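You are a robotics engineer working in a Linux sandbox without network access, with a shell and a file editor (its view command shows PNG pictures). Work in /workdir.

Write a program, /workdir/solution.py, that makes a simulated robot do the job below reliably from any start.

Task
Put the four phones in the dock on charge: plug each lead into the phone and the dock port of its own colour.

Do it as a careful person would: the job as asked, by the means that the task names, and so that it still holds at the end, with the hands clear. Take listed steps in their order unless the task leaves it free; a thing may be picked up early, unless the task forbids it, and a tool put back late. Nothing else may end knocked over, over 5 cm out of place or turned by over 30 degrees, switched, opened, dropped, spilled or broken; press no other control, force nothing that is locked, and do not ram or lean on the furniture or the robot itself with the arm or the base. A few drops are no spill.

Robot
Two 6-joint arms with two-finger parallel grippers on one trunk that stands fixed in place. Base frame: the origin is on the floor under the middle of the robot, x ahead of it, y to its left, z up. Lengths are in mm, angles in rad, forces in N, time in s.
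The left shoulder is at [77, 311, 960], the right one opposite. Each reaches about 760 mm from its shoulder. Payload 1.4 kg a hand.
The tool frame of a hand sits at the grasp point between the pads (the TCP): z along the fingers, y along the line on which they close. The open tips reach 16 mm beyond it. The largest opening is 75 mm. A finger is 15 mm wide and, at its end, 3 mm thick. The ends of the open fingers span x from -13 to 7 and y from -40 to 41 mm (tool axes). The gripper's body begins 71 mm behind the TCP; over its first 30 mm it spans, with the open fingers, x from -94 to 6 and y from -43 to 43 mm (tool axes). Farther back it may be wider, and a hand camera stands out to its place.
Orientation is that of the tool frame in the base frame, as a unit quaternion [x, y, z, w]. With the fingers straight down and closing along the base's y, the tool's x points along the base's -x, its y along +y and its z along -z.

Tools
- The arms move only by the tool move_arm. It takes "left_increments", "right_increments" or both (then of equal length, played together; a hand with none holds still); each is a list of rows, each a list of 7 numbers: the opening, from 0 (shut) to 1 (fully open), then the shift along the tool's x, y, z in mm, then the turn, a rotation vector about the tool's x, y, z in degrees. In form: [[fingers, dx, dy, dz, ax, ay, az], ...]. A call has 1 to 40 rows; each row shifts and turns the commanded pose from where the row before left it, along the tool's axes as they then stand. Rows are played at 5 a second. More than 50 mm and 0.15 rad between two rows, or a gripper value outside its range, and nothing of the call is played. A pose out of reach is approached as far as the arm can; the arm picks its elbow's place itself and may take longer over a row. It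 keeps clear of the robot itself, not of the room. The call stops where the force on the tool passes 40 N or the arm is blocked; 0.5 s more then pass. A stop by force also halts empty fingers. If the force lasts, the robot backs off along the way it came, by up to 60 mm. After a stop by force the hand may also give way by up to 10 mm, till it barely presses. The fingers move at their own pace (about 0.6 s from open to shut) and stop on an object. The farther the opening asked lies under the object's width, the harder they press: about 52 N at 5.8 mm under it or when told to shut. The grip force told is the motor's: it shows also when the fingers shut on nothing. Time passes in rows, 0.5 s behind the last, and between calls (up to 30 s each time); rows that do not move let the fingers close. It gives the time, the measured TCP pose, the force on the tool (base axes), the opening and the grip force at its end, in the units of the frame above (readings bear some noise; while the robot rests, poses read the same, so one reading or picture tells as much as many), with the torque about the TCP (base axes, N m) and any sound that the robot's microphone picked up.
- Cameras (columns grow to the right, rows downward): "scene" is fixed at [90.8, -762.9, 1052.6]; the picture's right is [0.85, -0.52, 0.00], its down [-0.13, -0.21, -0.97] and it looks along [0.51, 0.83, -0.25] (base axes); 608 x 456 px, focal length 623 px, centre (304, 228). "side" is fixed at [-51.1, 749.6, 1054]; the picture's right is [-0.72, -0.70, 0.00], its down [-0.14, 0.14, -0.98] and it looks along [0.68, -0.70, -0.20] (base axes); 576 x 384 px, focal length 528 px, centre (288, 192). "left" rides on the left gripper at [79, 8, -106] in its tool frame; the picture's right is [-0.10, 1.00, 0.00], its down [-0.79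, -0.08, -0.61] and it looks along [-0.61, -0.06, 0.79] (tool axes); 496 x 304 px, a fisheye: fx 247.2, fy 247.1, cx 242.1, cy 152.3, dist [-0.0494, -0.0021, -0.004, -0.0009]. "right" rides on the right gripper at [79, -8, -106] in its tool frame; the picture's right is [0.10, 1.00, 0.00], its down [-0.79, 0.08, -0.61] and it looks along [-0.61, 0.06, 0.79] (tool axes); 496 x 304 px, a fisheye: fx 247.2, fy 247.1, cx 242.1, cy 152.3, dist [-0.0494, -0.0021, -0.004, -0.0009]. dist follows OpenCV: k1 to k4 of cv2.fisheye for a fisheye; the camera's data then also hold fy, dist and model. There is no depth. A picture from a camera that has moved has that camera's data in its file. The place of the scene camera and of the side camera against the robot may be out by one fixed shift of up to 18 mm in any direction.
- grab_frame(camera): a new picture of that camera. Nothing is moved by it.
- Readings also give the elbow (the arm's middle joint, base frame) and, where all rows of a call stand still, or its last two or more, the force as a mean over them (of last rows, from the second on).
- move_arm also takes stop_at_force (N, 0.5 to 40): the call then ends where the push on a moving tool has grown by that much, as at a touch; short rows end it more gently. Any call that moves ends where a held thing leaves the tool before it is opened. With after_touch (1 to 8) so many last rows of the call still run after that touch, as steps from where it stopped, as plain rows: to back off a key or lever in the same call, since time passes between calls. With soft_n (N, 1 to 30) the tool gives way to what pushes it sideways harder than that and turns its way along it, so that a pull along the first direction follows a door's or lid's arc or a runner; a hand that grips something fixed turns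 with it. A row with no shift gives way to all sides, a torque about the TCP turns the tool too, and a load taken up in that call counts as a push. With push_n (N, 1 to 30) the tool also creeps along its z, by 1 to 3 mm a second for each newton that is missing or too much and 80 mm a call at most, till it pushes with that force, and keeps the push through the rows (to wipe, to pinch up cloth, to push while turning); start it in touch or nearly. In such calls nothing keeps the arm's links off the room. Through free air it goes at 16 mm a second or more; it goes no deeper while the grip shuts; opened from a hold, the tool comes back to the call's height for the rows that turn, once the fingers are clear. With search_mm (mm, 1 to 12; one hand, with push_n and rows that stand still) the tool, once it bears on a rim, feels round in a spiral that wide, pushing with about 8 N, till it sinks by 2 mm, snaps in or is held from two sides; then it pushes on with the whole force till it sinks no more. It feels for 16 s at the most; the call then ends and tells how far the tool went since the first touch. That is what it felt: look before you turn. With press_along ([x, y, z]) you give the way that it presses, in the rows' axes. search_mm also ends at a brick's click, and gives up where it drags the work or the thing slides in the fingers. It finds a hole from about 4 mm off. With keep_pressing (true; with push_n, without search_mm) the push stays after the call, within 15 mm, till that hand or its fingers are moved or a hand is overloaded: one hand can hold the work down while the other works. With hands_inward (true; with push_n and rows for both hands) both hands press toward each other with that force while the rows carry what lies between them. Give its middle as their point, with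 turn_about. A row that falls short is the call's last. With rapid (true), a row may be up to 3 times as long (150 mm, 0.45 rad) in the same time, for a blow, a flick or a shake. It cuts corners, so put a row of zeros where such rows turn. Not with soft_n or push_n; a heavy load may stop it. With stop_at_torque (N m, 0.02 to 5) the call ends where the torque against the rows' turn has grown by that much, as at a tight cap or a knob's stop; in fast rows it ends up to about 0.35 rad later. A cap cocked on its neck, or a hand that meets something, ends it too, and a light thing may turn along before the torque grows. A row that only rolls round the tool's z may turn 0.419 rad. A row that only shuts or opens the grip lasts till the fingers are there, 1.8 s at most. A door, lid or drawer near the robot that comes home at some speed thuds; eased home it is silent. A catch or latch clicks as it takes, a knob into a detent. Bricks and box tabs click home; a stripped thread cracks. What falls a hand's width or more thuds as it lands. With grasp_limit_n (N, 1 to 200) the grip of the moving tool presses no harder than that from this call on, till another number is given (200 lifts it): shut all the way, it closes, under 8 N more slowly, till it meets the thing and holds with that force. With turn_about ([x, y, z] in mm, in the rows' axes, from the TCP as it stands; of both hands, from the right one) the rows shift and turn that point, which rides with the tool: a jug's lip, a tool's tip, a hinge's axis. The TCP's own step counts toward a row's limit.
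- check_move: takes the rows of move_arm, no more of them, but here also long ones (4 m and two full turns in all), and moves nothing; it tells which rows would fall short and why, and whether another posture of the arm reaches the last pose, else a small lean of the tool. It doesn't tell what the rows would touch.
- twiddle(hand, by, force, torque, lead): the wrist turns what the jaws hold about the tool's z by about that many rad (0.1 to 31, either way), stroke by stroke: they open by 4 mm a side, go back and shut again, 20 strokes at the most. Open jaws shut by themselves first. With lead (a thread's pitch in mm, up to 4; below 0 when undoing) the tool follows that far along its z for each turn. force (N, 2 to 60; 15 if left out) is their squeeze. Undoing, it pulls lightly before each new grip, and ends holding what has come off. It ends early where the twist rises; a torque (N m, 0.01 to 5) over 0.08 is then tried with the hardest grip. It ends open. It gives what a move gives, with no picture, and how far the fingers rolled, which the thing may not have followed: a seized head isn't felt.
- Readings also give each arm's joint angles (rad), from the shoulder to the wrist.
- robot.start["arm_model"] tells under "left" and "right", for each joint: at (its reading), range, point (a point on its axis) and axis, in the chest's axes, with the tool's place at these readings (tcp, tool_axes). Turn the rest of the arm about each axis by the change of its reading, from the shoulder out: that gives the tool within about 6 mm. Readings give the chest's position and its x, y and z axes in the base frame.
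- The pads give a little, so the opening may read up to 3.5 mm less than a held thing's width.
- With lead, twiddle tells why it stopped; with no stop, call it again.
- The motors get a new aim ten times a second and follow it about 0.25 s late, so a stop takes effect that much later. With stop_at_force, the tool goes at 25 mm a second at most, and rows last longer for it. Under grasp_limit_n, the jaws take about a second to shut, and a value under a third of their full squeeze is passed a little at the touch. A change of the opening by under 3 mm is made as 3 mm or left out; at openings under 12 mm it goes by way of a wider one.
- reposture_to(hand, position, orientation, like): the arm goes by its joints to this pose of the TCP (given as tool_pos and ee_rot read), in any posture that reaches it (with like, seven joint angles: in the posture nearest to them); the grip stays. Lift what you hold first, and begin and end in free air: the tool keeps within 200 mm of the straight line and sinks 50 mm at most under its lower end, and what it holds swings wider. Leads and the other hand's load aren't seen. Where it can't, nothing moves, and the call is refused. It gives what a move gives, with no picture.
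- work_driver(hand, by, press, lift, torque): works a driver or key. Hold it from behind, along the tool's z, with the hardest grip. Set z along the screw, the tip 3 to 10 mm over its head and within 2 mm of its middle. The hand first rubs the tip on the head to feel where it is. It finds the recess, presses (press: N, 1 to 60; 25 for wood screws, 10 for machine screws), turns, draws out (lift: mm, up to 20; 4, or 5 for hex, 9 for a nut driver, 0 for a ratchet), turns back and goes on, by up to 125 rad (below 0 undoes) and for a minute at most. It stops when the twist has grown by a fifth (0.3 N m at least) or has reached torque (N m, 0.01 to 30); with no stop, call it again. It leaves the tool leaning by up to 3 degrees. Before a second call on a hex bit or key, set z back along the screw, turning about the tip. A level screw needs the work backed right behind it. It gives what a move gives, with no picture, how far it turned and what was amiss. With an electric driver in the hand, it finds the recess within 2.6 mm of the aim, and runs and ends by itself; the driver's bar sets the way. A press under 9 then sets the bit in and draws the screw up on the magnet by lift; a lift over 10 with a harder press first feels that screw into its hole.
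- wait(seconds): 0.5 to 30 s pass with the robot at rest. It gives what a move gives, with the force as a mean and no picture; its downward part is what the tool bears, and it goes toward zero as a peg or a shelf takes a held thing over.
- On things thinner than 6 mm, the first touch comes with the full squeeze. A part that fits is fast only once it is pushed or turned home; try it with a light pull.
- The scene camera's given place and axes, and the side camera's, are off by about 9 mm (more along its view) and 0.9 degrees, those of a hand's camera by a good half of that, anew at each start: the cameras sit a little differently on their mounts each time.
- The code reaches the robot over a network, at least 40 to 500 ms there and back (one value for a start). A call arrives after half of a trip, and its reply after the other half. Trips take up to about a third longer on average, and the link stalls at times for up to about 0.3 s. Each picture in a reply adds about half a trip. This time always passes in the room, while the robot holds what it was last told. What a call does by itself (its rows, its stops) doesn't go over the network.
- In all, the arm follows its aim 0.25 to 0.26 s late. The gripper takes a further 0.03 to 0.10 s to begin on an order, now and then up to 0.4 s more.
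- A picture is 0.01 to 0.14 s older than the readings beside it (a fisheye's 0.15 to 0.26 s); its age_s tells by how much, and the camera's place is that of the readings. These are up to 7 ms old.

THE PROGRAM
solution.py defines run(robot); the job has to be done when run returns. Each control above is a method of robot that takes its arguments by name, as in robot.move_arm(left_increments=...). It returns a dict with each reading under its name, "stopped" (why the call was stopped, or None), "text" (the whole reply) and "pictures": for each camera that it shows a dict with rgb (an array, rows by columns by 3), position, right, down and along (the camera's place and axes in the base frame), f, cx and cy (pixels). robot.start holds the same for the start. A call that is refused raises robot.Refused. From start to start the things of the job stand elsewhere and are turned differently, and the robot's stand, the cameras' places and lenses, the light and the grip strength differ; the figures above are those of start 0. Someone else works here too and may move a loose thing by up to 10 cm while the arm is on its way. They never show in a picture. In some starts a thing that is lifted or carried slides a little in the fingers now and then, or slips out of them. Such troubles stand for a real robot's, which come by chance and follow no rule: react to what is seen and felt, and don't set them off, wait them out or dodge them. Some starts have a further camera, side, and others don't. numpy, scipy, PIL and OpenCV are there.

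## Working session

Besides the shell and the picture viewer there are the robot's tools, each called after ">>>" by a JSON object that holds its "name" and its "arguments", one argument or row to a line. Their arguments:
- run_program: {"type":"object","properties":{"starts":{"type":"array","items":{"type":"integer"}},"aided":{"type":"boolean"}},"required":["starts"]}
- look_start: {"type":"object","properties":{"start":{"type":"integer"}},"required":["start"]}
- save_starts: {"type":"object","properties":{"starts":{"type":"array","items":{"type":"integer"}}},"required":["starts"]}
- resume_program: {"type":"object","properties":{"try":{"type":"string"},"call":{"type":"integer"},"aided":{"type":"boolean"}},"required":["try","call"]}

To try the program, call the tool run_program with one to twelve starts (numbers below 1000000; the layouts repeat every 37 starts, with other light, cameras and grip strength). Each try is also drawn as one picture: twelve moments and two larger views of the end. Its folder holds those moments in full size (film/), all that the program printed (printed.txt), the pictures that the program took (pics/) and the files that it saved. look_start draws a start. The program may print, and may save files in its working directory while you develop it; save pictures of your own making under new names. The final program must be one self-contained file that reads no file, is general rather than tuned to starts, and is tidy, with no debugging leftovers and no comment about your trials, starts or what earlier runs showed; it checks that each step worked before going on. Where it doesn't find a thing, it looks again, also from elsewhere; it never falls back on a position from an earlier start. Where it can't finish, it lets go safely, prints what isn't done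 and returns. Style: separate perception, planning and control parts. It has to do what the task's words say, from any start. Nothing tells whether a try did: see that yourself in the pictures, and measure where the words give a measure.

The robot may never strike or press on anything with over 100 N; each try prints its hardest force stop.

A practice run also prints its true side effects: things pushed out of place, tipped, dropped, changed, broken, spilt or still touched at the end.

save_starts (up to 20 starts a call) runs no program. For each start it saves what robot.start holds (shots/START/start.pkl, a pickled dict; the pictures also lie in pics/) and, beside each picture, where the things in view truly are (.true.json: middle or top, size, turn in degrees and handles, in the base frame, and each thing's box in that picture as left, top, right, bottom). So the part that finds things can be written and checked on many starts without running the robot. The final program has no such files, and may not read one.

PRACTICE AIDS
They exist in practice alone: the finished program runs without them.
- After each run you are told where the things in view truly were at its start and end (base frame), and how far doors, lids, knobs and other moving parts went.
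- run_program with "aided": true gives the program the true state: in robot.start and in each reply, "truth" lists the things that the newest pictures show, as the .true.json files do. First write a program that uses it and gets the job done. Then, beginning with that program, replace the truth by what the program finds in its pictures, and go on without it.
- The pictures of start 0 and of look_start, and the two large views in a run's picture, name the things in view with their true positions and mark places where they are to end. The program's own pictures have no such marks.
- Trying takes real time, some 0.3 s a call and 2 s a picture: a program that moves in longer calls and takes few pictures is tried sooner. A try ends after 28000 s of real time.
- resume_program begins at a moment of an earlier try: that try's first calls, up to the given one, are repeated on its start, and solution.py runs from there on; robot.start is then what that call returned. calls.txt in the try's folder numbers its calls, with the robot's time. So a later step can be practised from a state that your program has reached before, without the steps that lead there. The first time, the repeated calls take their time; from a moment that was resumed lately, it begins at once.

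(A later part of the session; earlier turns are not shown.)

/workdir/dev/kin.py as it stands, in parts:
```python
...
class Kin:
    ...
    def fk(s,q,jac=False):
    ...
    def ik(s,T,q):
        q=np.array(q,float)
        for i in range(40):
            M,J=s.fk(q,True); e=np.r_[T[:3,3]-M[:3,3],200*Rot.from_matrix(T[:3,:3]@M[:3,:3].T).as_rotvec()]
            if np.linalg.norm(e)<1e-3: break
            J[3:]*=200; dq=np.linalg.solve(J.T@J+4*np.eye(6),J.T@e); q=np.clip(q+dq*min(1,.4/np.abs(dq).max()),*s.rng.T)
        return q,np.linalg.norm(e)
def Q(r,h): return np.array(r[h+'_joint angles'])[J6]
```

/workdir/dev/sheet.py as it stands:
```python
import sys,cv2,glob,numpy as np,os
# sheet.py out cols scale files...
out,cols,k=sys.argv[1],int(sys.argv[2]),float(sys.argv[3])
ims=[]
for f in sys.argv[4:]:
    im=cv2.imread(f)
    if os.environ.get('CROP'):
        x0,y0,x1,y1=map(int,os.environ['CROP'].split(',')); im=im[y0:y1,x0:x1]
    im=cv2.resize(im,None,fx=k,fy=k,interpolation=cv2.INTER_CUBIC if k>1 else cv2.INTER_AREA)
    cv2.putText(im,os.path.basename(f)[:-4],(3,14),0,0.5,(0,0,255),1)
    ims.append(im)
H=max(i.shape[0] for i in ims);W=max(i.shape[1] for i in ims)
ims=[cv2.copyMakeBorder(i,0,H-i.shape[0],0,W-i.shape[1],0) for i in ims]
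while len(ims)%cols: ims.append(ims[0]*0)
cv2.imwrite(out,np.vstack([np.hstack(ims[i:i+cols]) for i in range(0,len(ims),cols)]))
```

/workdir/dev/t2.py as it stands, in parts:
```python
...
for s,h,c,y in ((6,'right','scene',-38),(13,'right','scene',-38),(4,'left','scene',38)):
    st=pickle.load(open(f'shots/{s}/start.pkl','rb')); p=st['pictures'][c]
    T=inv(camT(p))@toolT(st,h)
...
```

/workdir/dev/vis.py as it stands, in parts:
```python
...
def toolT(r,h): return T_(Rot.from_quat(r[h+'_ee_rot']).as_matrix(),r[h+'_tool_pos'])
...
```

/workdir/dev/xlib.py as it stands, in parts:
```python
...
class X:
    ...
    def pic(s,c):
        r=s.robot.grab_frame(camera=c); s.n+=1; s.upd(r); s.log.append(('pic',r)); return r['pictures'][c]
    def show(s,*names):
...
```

>>> {"name": "run_program", "arguments": {
  "starts": [10,31,29],
  "aided": true
}}

```text
start 10: the program ran to its end; ended at 117 s after 111 calls; force stops 0; side effects: none; picture: runs/005_start10/film.png
truly, at the start (base frame, mm): yellow lead middle [439.0, 392.0, 722.0]; wide yellow plug middle [527.0, 392.0, 724.0], turned -104.0 degrees; slim yellow plug middle [517.0, 351.0, 724.0], turned -104.0 degrees; purple lead middle [445.0, 279.0, 722.0]; wide purple plug middle [531.0, 293.0, 724.0], turned -94.0 degrees; slim purple plug middle [529.0, 251.0, 724.0], turned -94.0 degrees; green lead middle [424.0, -238.0, 722.0]; wide green plug middle [509.0, -215.0, 724.0], turned -88.0 degrees; slim green plug middle [511.0, -257.0, 724.0], turned -88.0 degrees; orange lead middle [457.0, -323.0, 722.0]; wide orange plug middle [542.0, -300.0, 724.0], turned -89.0 degrees; slim orange plug middle [543.0, -342.0, 724.0], turned -89.0 degrees; orange phone middle [501.0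, -126.0, 771.0], turned -88.0 degrees; green phone middle [498.0, -44.0, 771.0], turned -88.0 degrees; purple phone middle [496.0, 38.0, 771.0], turned -88.0 degrees; charging dock middle [500.0, -3.0, 748.0], turned -88.0 degrees
truly, at the end (base frame, mm): yellow lead middle [439.0, 392.0, 722.0]; wide yellow plug middle [527.0, 392.0, 724.0], turned -104.0 degrees; slim yellow plug middle [517.0, 351.0, 724.0], turned -104.0 degrees; purple lead middle [445.0, 279.0, 722.0]; wide purple plug middle [531.0, 293.0, 724.0], turned -94.0 degrees; slim purple plug middle [529.0, 251.0, 724.0], turned -94.0 degrees; green lead middle [424.0, -238.0, 722.0]; wide green plug middle [509.0, -215.0, 724.0], turned -88.0 degrees; slim green plug middle [511.0, -257.0, 724.0], turned -88.0 degrees; orange lead middle [457.0, -323.0, 722.0]; wide orange plug middle [542.0, -300.0, 724.0], turned -89.0 degrees; slim orange plug middle [543.0, -342.0, 724.0], turned -89.0 degrees; yellow phone middle [493.0, 120.0, 771.0], turned -88.0 degrees; orange phone middle [501.0, -126.0, 771.0], turned -88.0 degrees; curing lamp key middle [645.0, 290.0, 784.0], slid to -0.0 (shut 0.0, open 2.0); ultraviolet curing lamp middle [645.0, 330.0, 752.0], turned -90.0 degrees
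truly, parts that move: curing lamp key slides from 0 (shut) to 2 (open) mm: -0 at the start, -0 to -0 on the way, -0 at the end; new phone battery pull tab turns from -9 (shut) to 180 (open) degrees: -9 at the start, -9 to -9 on the way, -9 at the end
1] err [-0.33  1.07 -2.26] [ 0.18  0.46 -0.05] F [2.0, -1.3, -1.7] w 0.0 
55 l t 55.6 p [391.6  13.5 755.7] err [-0.83  0.24 -1.66] [ 0.1   0.35 -0.19] F [2.0, -2.3, -1.4] w 0.0 
88 r t 89.5 p [403.8 -25.9 755.9] err [-0.02  0.47 -1.46] [ 0.11 -0.02 -0.19] F [-1.6, -2.2, 0.9] w 0.0 
89 r t 90.7 p [406.3 -25.7 756.6] err [ 0.48  0.6  -0.76] [ 0.11 -0.13 -0.19] F [-1.5, -1.8, 0.6] w 0.0 
90 r t 91.8 p [407.1 -26.1 756.7] err [-0.72  0.13 -0.66] [-0.15  0.2  -0.14] F [-3.1, -0.9, 1.1] w 0.0 
91 r t 93.0 p [407.2 -26.5 756.7] err [-2.62 -0.34 -0.66] [-0.18  0.56 -0.03] F [-4.3, -1.4, 2.1] w 0.0 
92 r t 94.1 p [406.9 -26.8 756.6] err [-4.91 -0.71 -0.76] [-0.25  0.92  0.19] F [-5.1, -1.6, 3.3] w 0.0 
93 r t 95.3 p [406.8 -27.  756.5] err [-7.01 -0.98 -0.86] [-0.36  1.14  0.16] F [-5.7, -2.0, 5.0] w 0.0 
94 r t 96.4 p [407.1 -27.5 756.6] err [-8.71 -1.55 -0.76] [-0.5   1.97  0.61] F [-9.1, -1.4, 6.6] w 0.0 
95 r t 97.6 p [406.9 -27.6 756.8] err [-10.91  -1.72  -0.56] [-0.72  2.33  0.55] F [-7.2, -2.2, 5.0] w 0.0 
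96 r t 98.7 p [406.9 -27.9 756.6] err [-12.91  -2.09  -0.76] [-0.9   2.8   0.74] F [-9.6, -2.1, 9.1] w 0.0 
97 r t 99.9 p [407.  -28.4 756.5] err [-14.81  -2.66  -0.86] [-0.97  3.13  0.96] F [-10.9, -2.5, 10.4] w 0.0 
98 r t 101.0 p [406.9 -28.6 756.4] err [-16.91  -2.93  -0.96] [-1.2  3.6  0.9] F [-12.1, -1.8, 11.4] w 0.0 
99 r t 102.2 p [406.9 -28.7 756.1] err [-18.91  -3.1   -1.26] [-1.26  4.07  1.12] F [-13.5, -2.6, 13.4] w 0.0 
100 r t 103.3 p [406.8 -29.2 756. ] err [-22.    -3.7   -1.36] [-1.37  4.9   1.45] F [-14.4, -2.0, 15.7] w 0.0 
101 r t 104.5 p [406.6 -29.7 755.9] err [-25.2   -4.31  -1.46] [-1.52  5.49  1.54] F [-15.6, -2.8, 18.4] w 0.0 
       charging dock [500.0, -3.0, 748.0] -88.0 0 [720.0, 777.0]
103 r t 105.7 p [405.9 -28.7 755.2] err [-20.91  -3.13  -2.16] [-0.95  4.8   1.68] F [-8.0, 0.3, 13.1] w 0.0 
104 r t 106.9 p [405.9 -27.9 754.8] err [-15.91  -2.16  -2.56] [-0.84  3.61  1.35] F [-4.7, -0.3, 8.3] w 0.0 
105 r t 108.0 p [405.8 -27.  754.8] err [-11.01  -1.08  -2.56] [-0.37  2.45  1.  ] F [-1.9, 2.3, 2.4] w 0.0 
106 r t 109.2 p [406.1 -26.4 754.8] err [-5.71 -0.31 -2.56] [-0.15  1.4   0.69] F [1.5, 1.3, 1.0] w 0.0 
107 r t 110.3 p [404.3 -26.8 755. ] err [-2.52 -0.53 -2.36] [-0.24  0.45  0.19] F [0.6, 1.0, -1.8] w 0.0 
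108 r t 111.5 p [400.1 -27.  755.3] err [-1.72 -0.56 -2.06] [-0.21  0.31  0.08] F [1.1, 0.6, -1.4] w 0.0 
109 r t 112.7 p [395.  -27.  754.8] err [-1.82 -0.38 -2.56] [-0.21  0.31  0.08] F [1.7, 1.8, -0.9] w 0.0

start 31: the program ran to its end; ended at 126 s after 116 calls; force stops 0; side effects: none; picture: runs/005_start31/film.png
truly, at the start (base frame, mm): yellow lead middle [530.0, 440.0, 722.0]; wide yellow plug middle [594.0, 498.0, 724.0], turned -64.0 degrees; slim yellow plug middle [617.0, 463.0, 724.0], turned -61.0 degrees; purple lead middle [510.0, 407.0, 724.0]; wide purple plug middle [599.0, 414.0, 725.0], turned -99.0 degrees; slim purple plug middle [591.0, 373.0, 724.0], turned -99.0 degrees; green lead middle [471.0, -125.0, 722.0]; wide green plug middle [558.0, -111.0, 724.0], turned -95.0 degrees; slim green plug middle [555.0, -153.0, 724.0], turned -95.0 degrees; orange lead middle [503.0, -205.0, 722.0]; wide orange plug middle [591.0, -210.0, 724.0], turned -107.0 degrees; slim orange plug middle [579.0, -250.0, 724.0], turned -107.0 degrees; yellow phone middle [551.0, 242.0, 771.0], turned -88.0 degrees; purple phone middle [554.0, 160.0, 771.0], turned -88.0 degrees; green phone middle [556.0, 79.0, 771.0], turned -88.0 degrees; charging dock middle [558.0, 120.0, 748.0], turned -88.0 degrees
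truly, at the end (base frame, mm): yellow lead middle [530.0, 440.0, 722.0]; wide yellow plug middle [594.0, 498.0, 724.0], turned -64.0 degrees; slim yellow plug middle [617.0, 463.0, 724.0], turned -61.0 degrees; purple lead middle [510.0, 407.0, 724.0]; wide purple plug middle [599.0, 414.0, 725.0], turned -99.0 degrees; slim purple plug middle [591.0, 373.0, 724.0], turned -99.0 degrees; green lead middle [471.0, -125.0, 722.0]; wide green plug middle [558.0, -111.0, 724.0], turned -95.0 degrees; slim green plug middle [555.0, -153.0, 724.0], turned -95.0 degrees; orange lead middle [503.0, -205.0, 722.0]; wide orange plug middle [591.0, -210.0, 724.0], turned -107.0 degrees; slim orange plug middle [579.0, -250.0, 724.0], turned -107.0 degrees; orange phone middle [559.0, -3.0, 771.0], turned -88.0 degrees; yellow phone middle [551.0, 242.0, 771.0], turned -88.0 degrees; curing lamp key middle [695.0, 390.0, 784.0], slid to -0.0 (shut 0.0, open 2.0); ultraviolet curing lamp middle [695.0, 430.0, 752.0], turned -90.0 degrees
truly, parts that move: curing lamp key slides from 0 (shut) to 2 (open) mm: -0 at the start, -0 to -0 on the way, -0 at the end; new phone battery pull tab turns from -9 (shut) to 180 (open) degrees: -9 at the start, -9 to -9 on the way, -9 at the end
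.2   0.31  1.39] F [-6.3, -3.5, 3.5] w 0.0 
92 r t 96.1 p [464.1  92.3 755.7] err [-5.71 -4.61 -1.66] [-0.35  0.78  1.47] F [-8.0, -3.7, 6.0] w 0.0 
93 r t 97.2 p [464.6  92.2 755.6] err [-7.21 -4.78 -1.76] [-0.5   1.14  1.55] F [-8.1, -4.0, 4.9] w 0.0 
94 r t 98.4 p [464.6  91.8 755.4] err [-9.21 -5.25 -1.96] [-0.67  1.5   1.74] F [-9.4, -4.1, 6.5] w 0.0 
95 r t 99.6 p [464.6  91.5 755.4] err [-11.21  -5.62  -1.96] [-0.93  1.97  1.79] F [-10.6, -4.2, 6.7] w 0.0 
96 r t 101.0 p [464.7  91.1 755.3] err [-13.11  -6.09  -2.06] [-1.11  2.3   1.99] F [-12.1, -4.1, 8.4] w 0.0 
97 r t 102.1 p [464.4  90.9 755.4] err [-15.41  -6.36  -1.96] [-1.23  2.88  1.96] F [-10.6, -3.0, 7.7] w 0.0 
98 r t 103.3 p [464.5  90.6 755.5] err [-17.31  -6.73  -1.86] [-1.41  3.24  2.15] F [-8.5, 1.9, 8.5] w 0.0 
99 r t 104.5 p [464.6  90.2 755.5] err [-19.21  -7.2   -1.86] [-1.66  3.7   2.2 ] F [-10.4, 0.3, 10.6] w 0.0 
100 r t 105.7 p [464.6  89.8 755.2] err [-22.2   -7.7   -2.16] [-1.73  4.29  2.42] F [-15.4, -4.0, 11.6] w 0.0 
101 r t 106.8 p [464.6  89.4 755.2] err [-25.2   -8.21  -2.16] [-1.88  4.76  2.5 ] F [-15.3, -3.5, 12.7] w 0.0 
102 r t 108.0 p [464.7  89.  755.4] err [-28.1   -8.71  -1.96] [-2.04  5.59  2.58] F [-16.5, -3.8, 13.7] w 0.0 
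103 r t 109.2 p [464.7  88.9 755.4] err [-31.1   -8.92  -1.96] [-2.11  6.17  2.81] F [-16.8, -3.2, 13.4] w 0.0 
104 r t 110.3 p [464.8  88.5 755.5] err [-34.    -9.42  -1.86] [-2.18  6.86  3.03] F [-18.2, -2.3, 14.6] w 0.0 
       charging dock [558.0, 120.0, 748.0] -88.0 0 [720.0, 777.0]
106 r t 111.6 p [464.3  89.2 755.7] err [-29.5   -8.55  -1.66] [-1.92  6.28  2.98] F [-8.3, 4.8, 14.3] w 0.0 
107 r t 112.8 p [464.2  89.7 755.7] err [-24.6   -7.87  -1.66] [-1.46  5.35  3.1 ] F [-6.7, 4.1, 11.6] w 0.0 
108 r t 114.0 p [464.1  90.2 755.5] err [-19.71  -7.2   -1.86] [-1.38  4.29  2.87] F [-5.5, 4.5, 11.3] w 0.0 
109 r t 115.2 p [464.2  91.1 755.5] err [-14.61  -6.12  -1.86] [-1.05  3.13  2.6 ] F [-3.2, 3.3, 8.2] w 0.0 
110 r t 116.3 p [463.6  92.1 754.1] err [-10.21  -4.95  -3.26] [-0.8   2.19  2.19] F [-2.3, 4.5, 5.6] w 0.0 
111 r t 117.5 p [463.1  93.1 753. ] err [-5.71 -3.77 -4.36] [-0.33  1.03  1.83] F [0.5, 3.4, 2.8] w 0.0 
112 r t 118.7 p [462.3  92.7 752.3] err [-1.52 -4.   -5.06] [0.07 0.32 1.7 ] F [2.0, 4.1, -0.6] w 0.0 
113 r t 120.0 p [459.6  92.2 752.3] err [ 0.78 -4.32 -5.06] [ 0.03 -0.16  1.45] F [3.9, 4.6, -1.6] w 0.0 
114 r t 121.1 p [454.6  91.2 752.2] err [ 0.78 -5.15 -5.16] [ 0.03 -0.05  1.45] F [3.5, 3.6, -1.0] w 0.0

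start 29: the program ran to its end; ended at 98 s after 92 calls; force stops 0; side effects: none; picture: runs/005_start29/film.png
truly, at the start (base frame, mm): yellow lead middle [379.0, 390.0, 722.0]; wide yellow plug middle [466.0, 406.0, 724.0], turned -94.0 degrees; slim yellow plug middle [463.0, 364.0, 724.0], turned -94.0 degrees; purple lead middle [432.0, 286.0, 722.0]; wide purple plug middle [516.0, 313.0, 724.0], turned -86.0 degrees; slim purple plug middle [519.0, 271.0, 724.0], turned -86.0 degrees; green lead middle [351.0, -195.0, 722.0]; wide green plug middle [436.0, -171.0, 724.0], turned -88.0 degrees; slim green plug middle [438.0, -213.0, 724.0], turned -88.0 degrees; orange lead middle [309.0, -321.0, 722.0]; wide orange plug middle [389.0, -286.0, 724.0], turned -80.0 degrees; slim orange plug middle [397.0, -327.0, 724.0], turned -80.0 degrees; orange phone middle [410.0, -70.0, 771.0], turned -93.0 degrees; green phone middle [414.0, 11.0, 771.0], turned -93.0 degrees; purple phone middle [418.0, 93.0, 771.0], turned -93.0 degrees; charging dock middle [419.0, 52.0, 748.0], turned -93.0 degrees
truly, at the end (base frame, mm): yellow lead middle [379.0, 390.0, 722.0]; wide yellow plug middle [466.0, 406.0, 724.0], turned -94.0 degrees; slim yellow plug middle [463.0, 364.0, 724.0], turned -94.0 degrees; purple lead middle [432.0, 286.0, 722.0]; wide purple plug middle [516.0, 313.0, 724.0], turned -86.0 degrees; slim purple plug middle [519.0, 271.0, 724.0], turned -86.0 degrees; green lead middle [351.0, -192.0, 722.0]; wide green plug middle [436.0, -171.0, 724.0], turned -88.0 degrees; slim green plug middle [437.0, -213.0, 724.0], turned -89.0 degrees; orange lead middle [309.0, -321.0, 722.0]; wide orange plug middle [389.0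, -286.0, 724.0], turned -80.0 degrees; slim orange plug middle [397.0, -327.0, 724.0], turned -80.0 degrees; curing lamp key middle [595.0, 340.0, 784.0], slid to -0.0 (shut 0.0, open 2.0); ultraviolet curing lamp middle [595.0, 380.0, 752.0], turned -90.0 degrees; microfibre cloth middle [596.0, -277.0, 723.0], its own corners [[665.0, -344.0, 723.0], [661.0, -214.0, 725.0], [531.0, -213.0, 723.0], [535.0, -342.0, 723.0]], 100% lying open; yellow phone middle [422.0, 175.0, 771.0], turned -93.0 degrees
truly, parts that move: curing lamp key slides from 0 (shut) to 2 (open) mm: -0 at the start, -0 to -0 on the way, -0 at the end
arm would meet the robot's body; short by 9.0 mm and 0.105 rad)"]
70 r t 70.3 p [281.2 -90.  741.8] err [ -39.95 -127.1   -15.56] [-0.07 -0.18 53.07] F [-1.6, 0.0, 0.8] w 0.0 
71 r t 71.5 p [281.5 -88.7 741.5] err [ -41.65 -125.7   -15.86] [-0.1  -0.09 53.23] F [-0.4, -2.4, 2.1] w 0.0 
72 r t 72.7 p [284.  -86.5 742.3] err [ -41.14 -123.39  -15.06] [ 0.01 -0.09 53.26] F [-1.6, -1.1, 0.8] w 0.0 
73 r t 74.0 p [285.5 -85.3 742. ] err [ -41.64 -122.09  -15.36] [ 0.01 -0.09 53.26] F [-1.1, -1.1, 3.2] w 0.0 
74 r t 75.2 p [286.8 -83.7 741.5] err [ -42.34 -120.38  -15.86] [ 0.01 -0.09 53.26] F [-0.8, -0.8, 0.6] w 0.0 
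75 r t 76.4 p [286.8 -82.1 740.7] err [ -44.33 -118.68  -16.66] [-0.13  0.14 53.36] F [-2.1, -2.5, 3.9] w 0.0 
76 r t 77.6 p [286.9 -81.8 740.6] err [ -46.23 -118.27  -16.76] [-0.38  0.52 53.39] F [-2.7, -3.0, 5.9] w 0.0 
77 r t 78.8 p [287.  -81.7 740.3] err [ -48.13 -118.07  -17.06] [-0.59  1.02 53.34] F [-4.1, -5.6, 10.4] w 0.0 
78 r t 80.1 p [287.  -81.4 740. ] err [ -50.13 -117.66  -17.36] [-0.7   1.28 53.29] F [-5.4, -6.2, 15.2] w 0.0 
79 r t 81.3 p [287.2 -81.1 740. ] err [ -51.92 -117.26  -17.36] [-0.95  1.78 53.34] F [-4.4, -6.9, 15.1] w 0.0 
80 r t 82.5 p [287.2 -81.  739.9] err [ -53.92 -117.05  -17.46] [-1.09  2.01 53.44] F [-5.8, -7.5, 17.7] w 0.0 
81 r t 83.8 p [287.5 -80.9 739.9] err [ -55.62 -116.85  -17.46] [-1.19  2.5  53.41] F [-5.9, -7.5, 17.5] w 0.0 
82 r t 85.0 p [287.7 -80.6 739.8] err [ -58.41 -116.39  -17.56] [-1.77  3.27 53.35] F [-8.0, -8.9, 24.4] w 0.0 
       charging dock [419.0, 52.0, 748.0] -93.0 0 [720.0, 777.0]
84 r t 86.4 p [287.9 -81.8 740.1] err [ -53.22 -117.85  -17.26] [-1.37  2.05 53.11] F [-3.6, -2.7, 15.2] w 0.0 
85 r t 87.6 p [287.9 -82.4 740.7] err [ -48.23 -118.72  -16.66] [-0.91  1.06 53.11] F [-1.3, -1.1, 4.5] w 0.0 
86 r t 88.9 p [287.8 -83.1 740.8] err [ -43.33 -119.68  -16.56] [-0.41  0.21 52.98] F [2.0, 1.6, -0.1] w 0.0 
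87 r t 90.1 p [283.4 -86.6 741.3] err [ -42.74 -123.44  -16.06] [-0.21  0.29 53.19] F [0.5, 0.4, -0.8] w 0.0 
88 r t 91.3 p [280.  -90.6 741.7] err [ -41.15 -127.7   -15.66] [-0.18  0.2  53.03] F [0.3, 2.2, -2.0] w 0.0 
89 r t 92.5 p [277.6 -94.1 741. ] err [ -38.56 -131.46  -16.36] [-0.06  0.17 53.11] F [1.9, 2.2, -1.5] w 0.0 
90 r t 93.8 p [274.9 -97.6 740.8] err [ -36.26 -135.22  -16.56] [-0.07 -0.06 53.08] F [0.7, 2.3, -1.5] w 0.0 
     ["right hand out of reach, approached as far as the arm can: row 2 (row 2: the arm would meet the robot's body; short by 5.0 mm and 0.0 rad)"]
```

```bash
cd /workdir; grep -B1 -A0 "reach" runs/005_start29/printed.txt | cut -c1-260 | head -12; cat > dev/t3.py <<'E'
import sys; sys.path.insert(0,'dev')
from kin import *
np.set_printoptions(precision=2,suppress=True,linewidth=220)
DQ=[];TA=[]
for s in (10,31):
  L=pickle.load(open(f'runs/005_start{s}/log.pkl','rb'))
  for h in ('left','right'):
    K=Kin(L[0][1],h); prev=None; dq=[];ta=[]
    for k,r in L:
        if k!='move': continue
        if prev is not None and np.allclose(prev,r['cmd'][h]): continue
        prev=r['cmd'][h]
        q=Q(r,h); T,J=K.fk(q,True); M=toolT(r,h)
        qc,e=K.ik(r['cmd'][h],q); qm,e=K.ik(M,q)
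        tau=-(J[:3].T@r[h+'_force']/1000+J[3:].T@r[h+'_ft_torque'])
        dq.append(qc-q);ta.append(tau)
        if s==10 and h=='right' and len(dq)>14: print(np.round((qc-q)*1000),tau,r[h+'_force'],r[h+'_ft_torque'])
    dq=np.array(dq);ta=np.array(ta)
    print(s,h,[np.round(np.polyfit(dq[:,j],ta[:,j],1),2).tolist() for j in range(6)], 'free std',dq[:15].std(0)*1000,'mean',dq[:15].mean(0)*1000)
E
python3 dev/t3.py
```

```text
     ["left hand out of reach, approached as far as the arm can: row 2 (row 2: the arm would meet the robot's body; short by 20.0 mm and 0.07 rad)"]
     ["left hand out of reach, approached as far as the arm can: row 2 (row 2: the arm would meet the robot's body; short by 9.0 mm and 0.0 rad)"]
     ["left hand out of reach, approached as far as the arm can: row 1 (row 1: the arm would meet the robot's body; short by 25.0 mm and 0.0 rad)"]
     ["left hand out of reach, approached as far as the arm can: row 1 (row 1: the arm would meet the robot's body; short by 9.0 mm and 0.105 rad)"]
--
37 l t 36.1 p [283.7 141.2 738.2] err [-34.55  63.89 -19.16] [ -0.24  -0.21 -43.95] F [-6.0, 2.9, 20.6] w 0.0 
     ["left hand out of reach, approached as far as the arm can: row 2 (row 2: the arm would meet the robot's body; short by 7.0 mm and 0.0 rad)"]
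     ["right hand out of reach, approached as far as the arm can: row 3 (row 3: the arm would meet the robot's body; short by 8.0 mm and 0.017 rad)"]
     ["right hand out of reach, approached as far as the arm can: row 1 (row 1: the arm would meet the robot's body; short by 24.0 mm and 0.087 rad)"]
     ["right hand out of reach, approached as far as the arm can: row 2 (row 2: the arm would meet the robot's body; short by 24.0 mm and 0.0 rad)"]
     ["right hand out of reach, approached as far as the arm can: row 1 (row 1: the arm would meet the robot's body; short by 24.0 mm and 0.0 rad)"]
     ["right hand out of reach, approached as far as the arm can: row 1 (row 1: the arm would meet the robot's body; short by 9.0 mm and 0.105 rad)"]
10 left [[175.65, -0.44], [94.5, 0.62], [46.71, 0.03], [14.1, -0.14], [10.21, 0.05], [-2.37, 0.0]] free std [3.91 5.76 6.53 7.11 4.64 5.16] mean [-2.27  2.75 -4.61  2.39 -2.05 -0.95]
[-4.  2. -1. -4. -8. -6.] [-0.17 -0.21  0.3   0.22  0.07 -0.  ] [1.0, 1.2, -1.4] [-0.02, 0.0, 0.01]
[ 8.  8. -9.  5.  7.  8.] [ 0.2  -0.01 -0.47 -0.41 -0.07  0.09] [-0.9, -1.6, 0.5] [0.02, 0.01, 0.03]
[ 2. -3. -1.  4.  1. -2.] [ 0.5   0.23  0.14  0.02 -0.18  0.03] [0.8, -0.8, 0.6] [0.0, 0.04, -0.01]
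[-1. -4. -0.  3. -1. -5.] [ 0.35 -0.14 -0.83 -0.54 -0.1   0.04] [-1.6, -2.2, 0.9] [0.06, 0.02, -0.03]
[ 1. -3.  0.  4. -2. -3.] [ 0.25 -0.18 -0.75 -0.47 -0.12  0.03] [-1.5, -1.8, 0.6] [0.02, -0.03, -0.04]
[-1. -0. -1. -4.  1. -4.] [-0.47 -0.04 -0.81 -0.52  0.11 -0.04] [-3.1, -0.9, 1.1] [0.03, -0.09, -0.07]
[ -2.  -0.  -2. -10.   2.  -3.] [-0.68  0.21 -0.98 -0.67  0.06  0.05] [-4.3, -1.4, 2.1] [0.0, -0.23, -0.01]
[ -4.   3.  -4. -15.   5.  -3.] [-0.86  0.61 -0.93 -0.73  0.1   0.07] [-5.1, -1.6, 3.3] [0.03, -0.26, 0.02]
[ -5.   5.  -5. -21.   7.  -4.] [-0.87  1.23 -0.75 -0.76  0.05  0.07] [-5.7, -2.0, 5.0] [0.05, -0.3, 0.01]
[ -4.   5.  -3. -35.  17.  -0.] [-2.    1.54 -1.15 -1.11  0.39  0.03] [-9.1, -1.4, 6.6] [0.06, -0.4, 0.01]
[ -6.   7.   0. -46.  18.  -3.] [-1.22  0.92 -1.31 -1.14  0.16  0.11] [-7.2, -2.2, 5.0] [-0.01, -0.28, 0.02]
[ -7.   7.  -1. -53.  21.  -3.] [-1.89  2.47 -0.83 -1.15  0.3   0.05] [-9.6, -2.1, 9.1] [0.09, -0.44, 0.01]
[ -8.  10.  -4. -59.  25.  -2.] [-2.08  2.8  -0.97 -1.35  0.3   0.06] [-10.9, -2.5, 10.4] [0.07, -0.51, -0.01]
[ -9.   9.  -3. -72.  27.  -3.] [-2.68  3.17 -0.87 -1.38  0.49  0.05] [-12.1, -1.8, 11.4] [0.1, -0.57, 0.03]
[-11.  12.  -4. -78.  31.  -1.] [-2.79  3.72 -0.98 -1.65  0.44  0.09] [-13.5, -2.6, 13.4] [0.07, -0.63, 0.03]
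[ -9.  12.  -3. -92.  42.  -2.] [-3.24  4.72 -0.46 -1.55  0.52  0.07] [-14.4, -2.0, 15.7] [0.08, -0.77, 0.04]
[ -13.   15.   -4. -102.   45.   -2.] [-3.31  5.63 -0.31 -1.73  0.52  0.1 ] [-15.6, -2.8, 18.4] [0.14, -0.82, 0.06]
[ -6.  10.  -4. -81.  46.   3.] [-2.38  4.66  1.2  -0.39  0.43  0.05] [-8.0, 0.3, 13.1] [0.07, -0.44, 0.11]
[ -8.   4.  -2. -59.  34.   3.] [-1.31  2.95  0.76 -0.22  0.19  0.1 ] [-4.7, -0.3, 8.3] [0.05, -0.27, 0.13]
[ -5.   5.  -7. -33.  24.   1.] [-1.41  1.07  0.67  0.2   0.44 -0.01] [-1.9, 2.3, 2.4] [0.0, -0.06, 0.1]
[ -2.  -3.  -3. -15.  17.   2.] [-0.09  0.81  1.04  0.51  0.01 -0.01] [1.5, 1.3, 1.0] [-0.01, 0.01, 0.05]
[-1. -5. -2. -3.  3.  1.] [-0.24 -0.59 -0.06  0.08  0.18  0.01] [0.6, 1.0, -1.8] [-0.01, 0.08, 0.06]
[-2. -4. -1. -2. -0.  0.] [ 0.06 -0.39  0.09  0.14  0.03  0.02] [1.1, 0.6, -1.4] [-0.03, 0.05, 0.04]
[-2. -6.  1. -1. -1. -1.] [-0.18  0.11  0.77  0.5   0.13 -0.05] [1.7, 1.8, -0.9] [0.01, 0.04, 0.04]
[-1. -8.  4.  1.  0.  1.] [-0.29 -0.27  0.62  0.53  0.2  -0.12] [1.5, 2.3, -2.0] [0.03, 0.01, -0.01]
[ 3.  2. -0. -2. -5. -3.] [-0.33 -0.11 -0.68 -0.56  0.1  -0.04] [-2.3, 1.0, -0.2] [-0.06, -0.01, -0.01]
10 right [[180.03, -0.28], [194.21, 0.13], [27.72, -0.22], [13.83, -0.13], [10.1, 0.04], [0.71, 0.02]] free std [3.38 3.34 3.51 5.69 4.34 4.39] mean [-0.04  4.26 -1.87 -3.39 -0.7   0.31]
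31 left [[177.83, -0.05], [264.68, 0.28], [34.84, -0.19], [11.98, -0.13], [9.22, 0.03], [4.22, 0.0]] free std [2.19 3.06 6.48 5.2  3.82 3.14] mean [-1.57  0.82 -2.09  1.01  0.73 -0.54]
31 right [[286.96, -1.47], [17.97, 1.11], [-3.25, 0.07], [1.77, -0.59], [11.95, -0.03], [-1.84, 0.04]] free std [ 1.33 11.45 21.05 29.66  4.3   3.73] mean [ 0.36  4.21 -5.9   7.28  0.53 -1.34]
```

```bash
cd /workdir; cat > dev/t4.py <<'E'
import sys; sys.path.insert(0,'dev')
from vis import *
# chromaticity scatter per start for hand cameras
tiles=[]
for s in range(0,36):
    st=pickle.load(open(f'shots/{s}/start.pkl','rb'))
    c='left' if s%2 else 'right'
    im=cv2.GaussianBlur(st['pictures'][c]['rgb'],(0,0),0.8).reshape(-1,3).astype(float)+2
    im=im[im.max(1)>45]
    a=np.log(im[:,0]/im[:,1]); b=np.log(im[:,2]/im[:,1])
    t=np.full((220,200,3),255,np.uint8)
    x=np.clip((a+1.3)/2.6*200,0,199).astype(int); y=np.clip((1.3-b)/3.6*220,0,219).astype(int)
    t[y,x]=np.clip(im/im.max(1,keepdims=True)*200,0,255)
    for v in (-1,-.5,0,.5,1): cv2.line(t,(int((v+1.3)/2.6*200),0),(int((v+1.3)/2.6*200),219),(200,200,200) if v else (0,0,0))
    for v in (-2,-1.5,-1,-.5,0,.5,1): cv2.line(t,(0,int((1.3-v)/3.6*220)),(199,int((1.3-v)/3.6*220)),(200,200,200) if v else (0,0,0))
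    cv2.putText(t,str(s),(2,14),0,.5,(0,0,0)); tiles.append(t)
cv2.imwrite('v/a.png',np.vstack([np.hstack(tiles[i:i+9]) for i in range(0,36,9)])[...,::-1])
E
python3 dev/t4.py; python3 dev/sheet.py v/b.png 4 0.9 $(for s in 2 7 9 14 16 17 20 23 27 28 32 34; do cp shots/$s/pics/000_left.png v/s$s.png; echo v/s$s.png; done)
```

```text
(no output)
```

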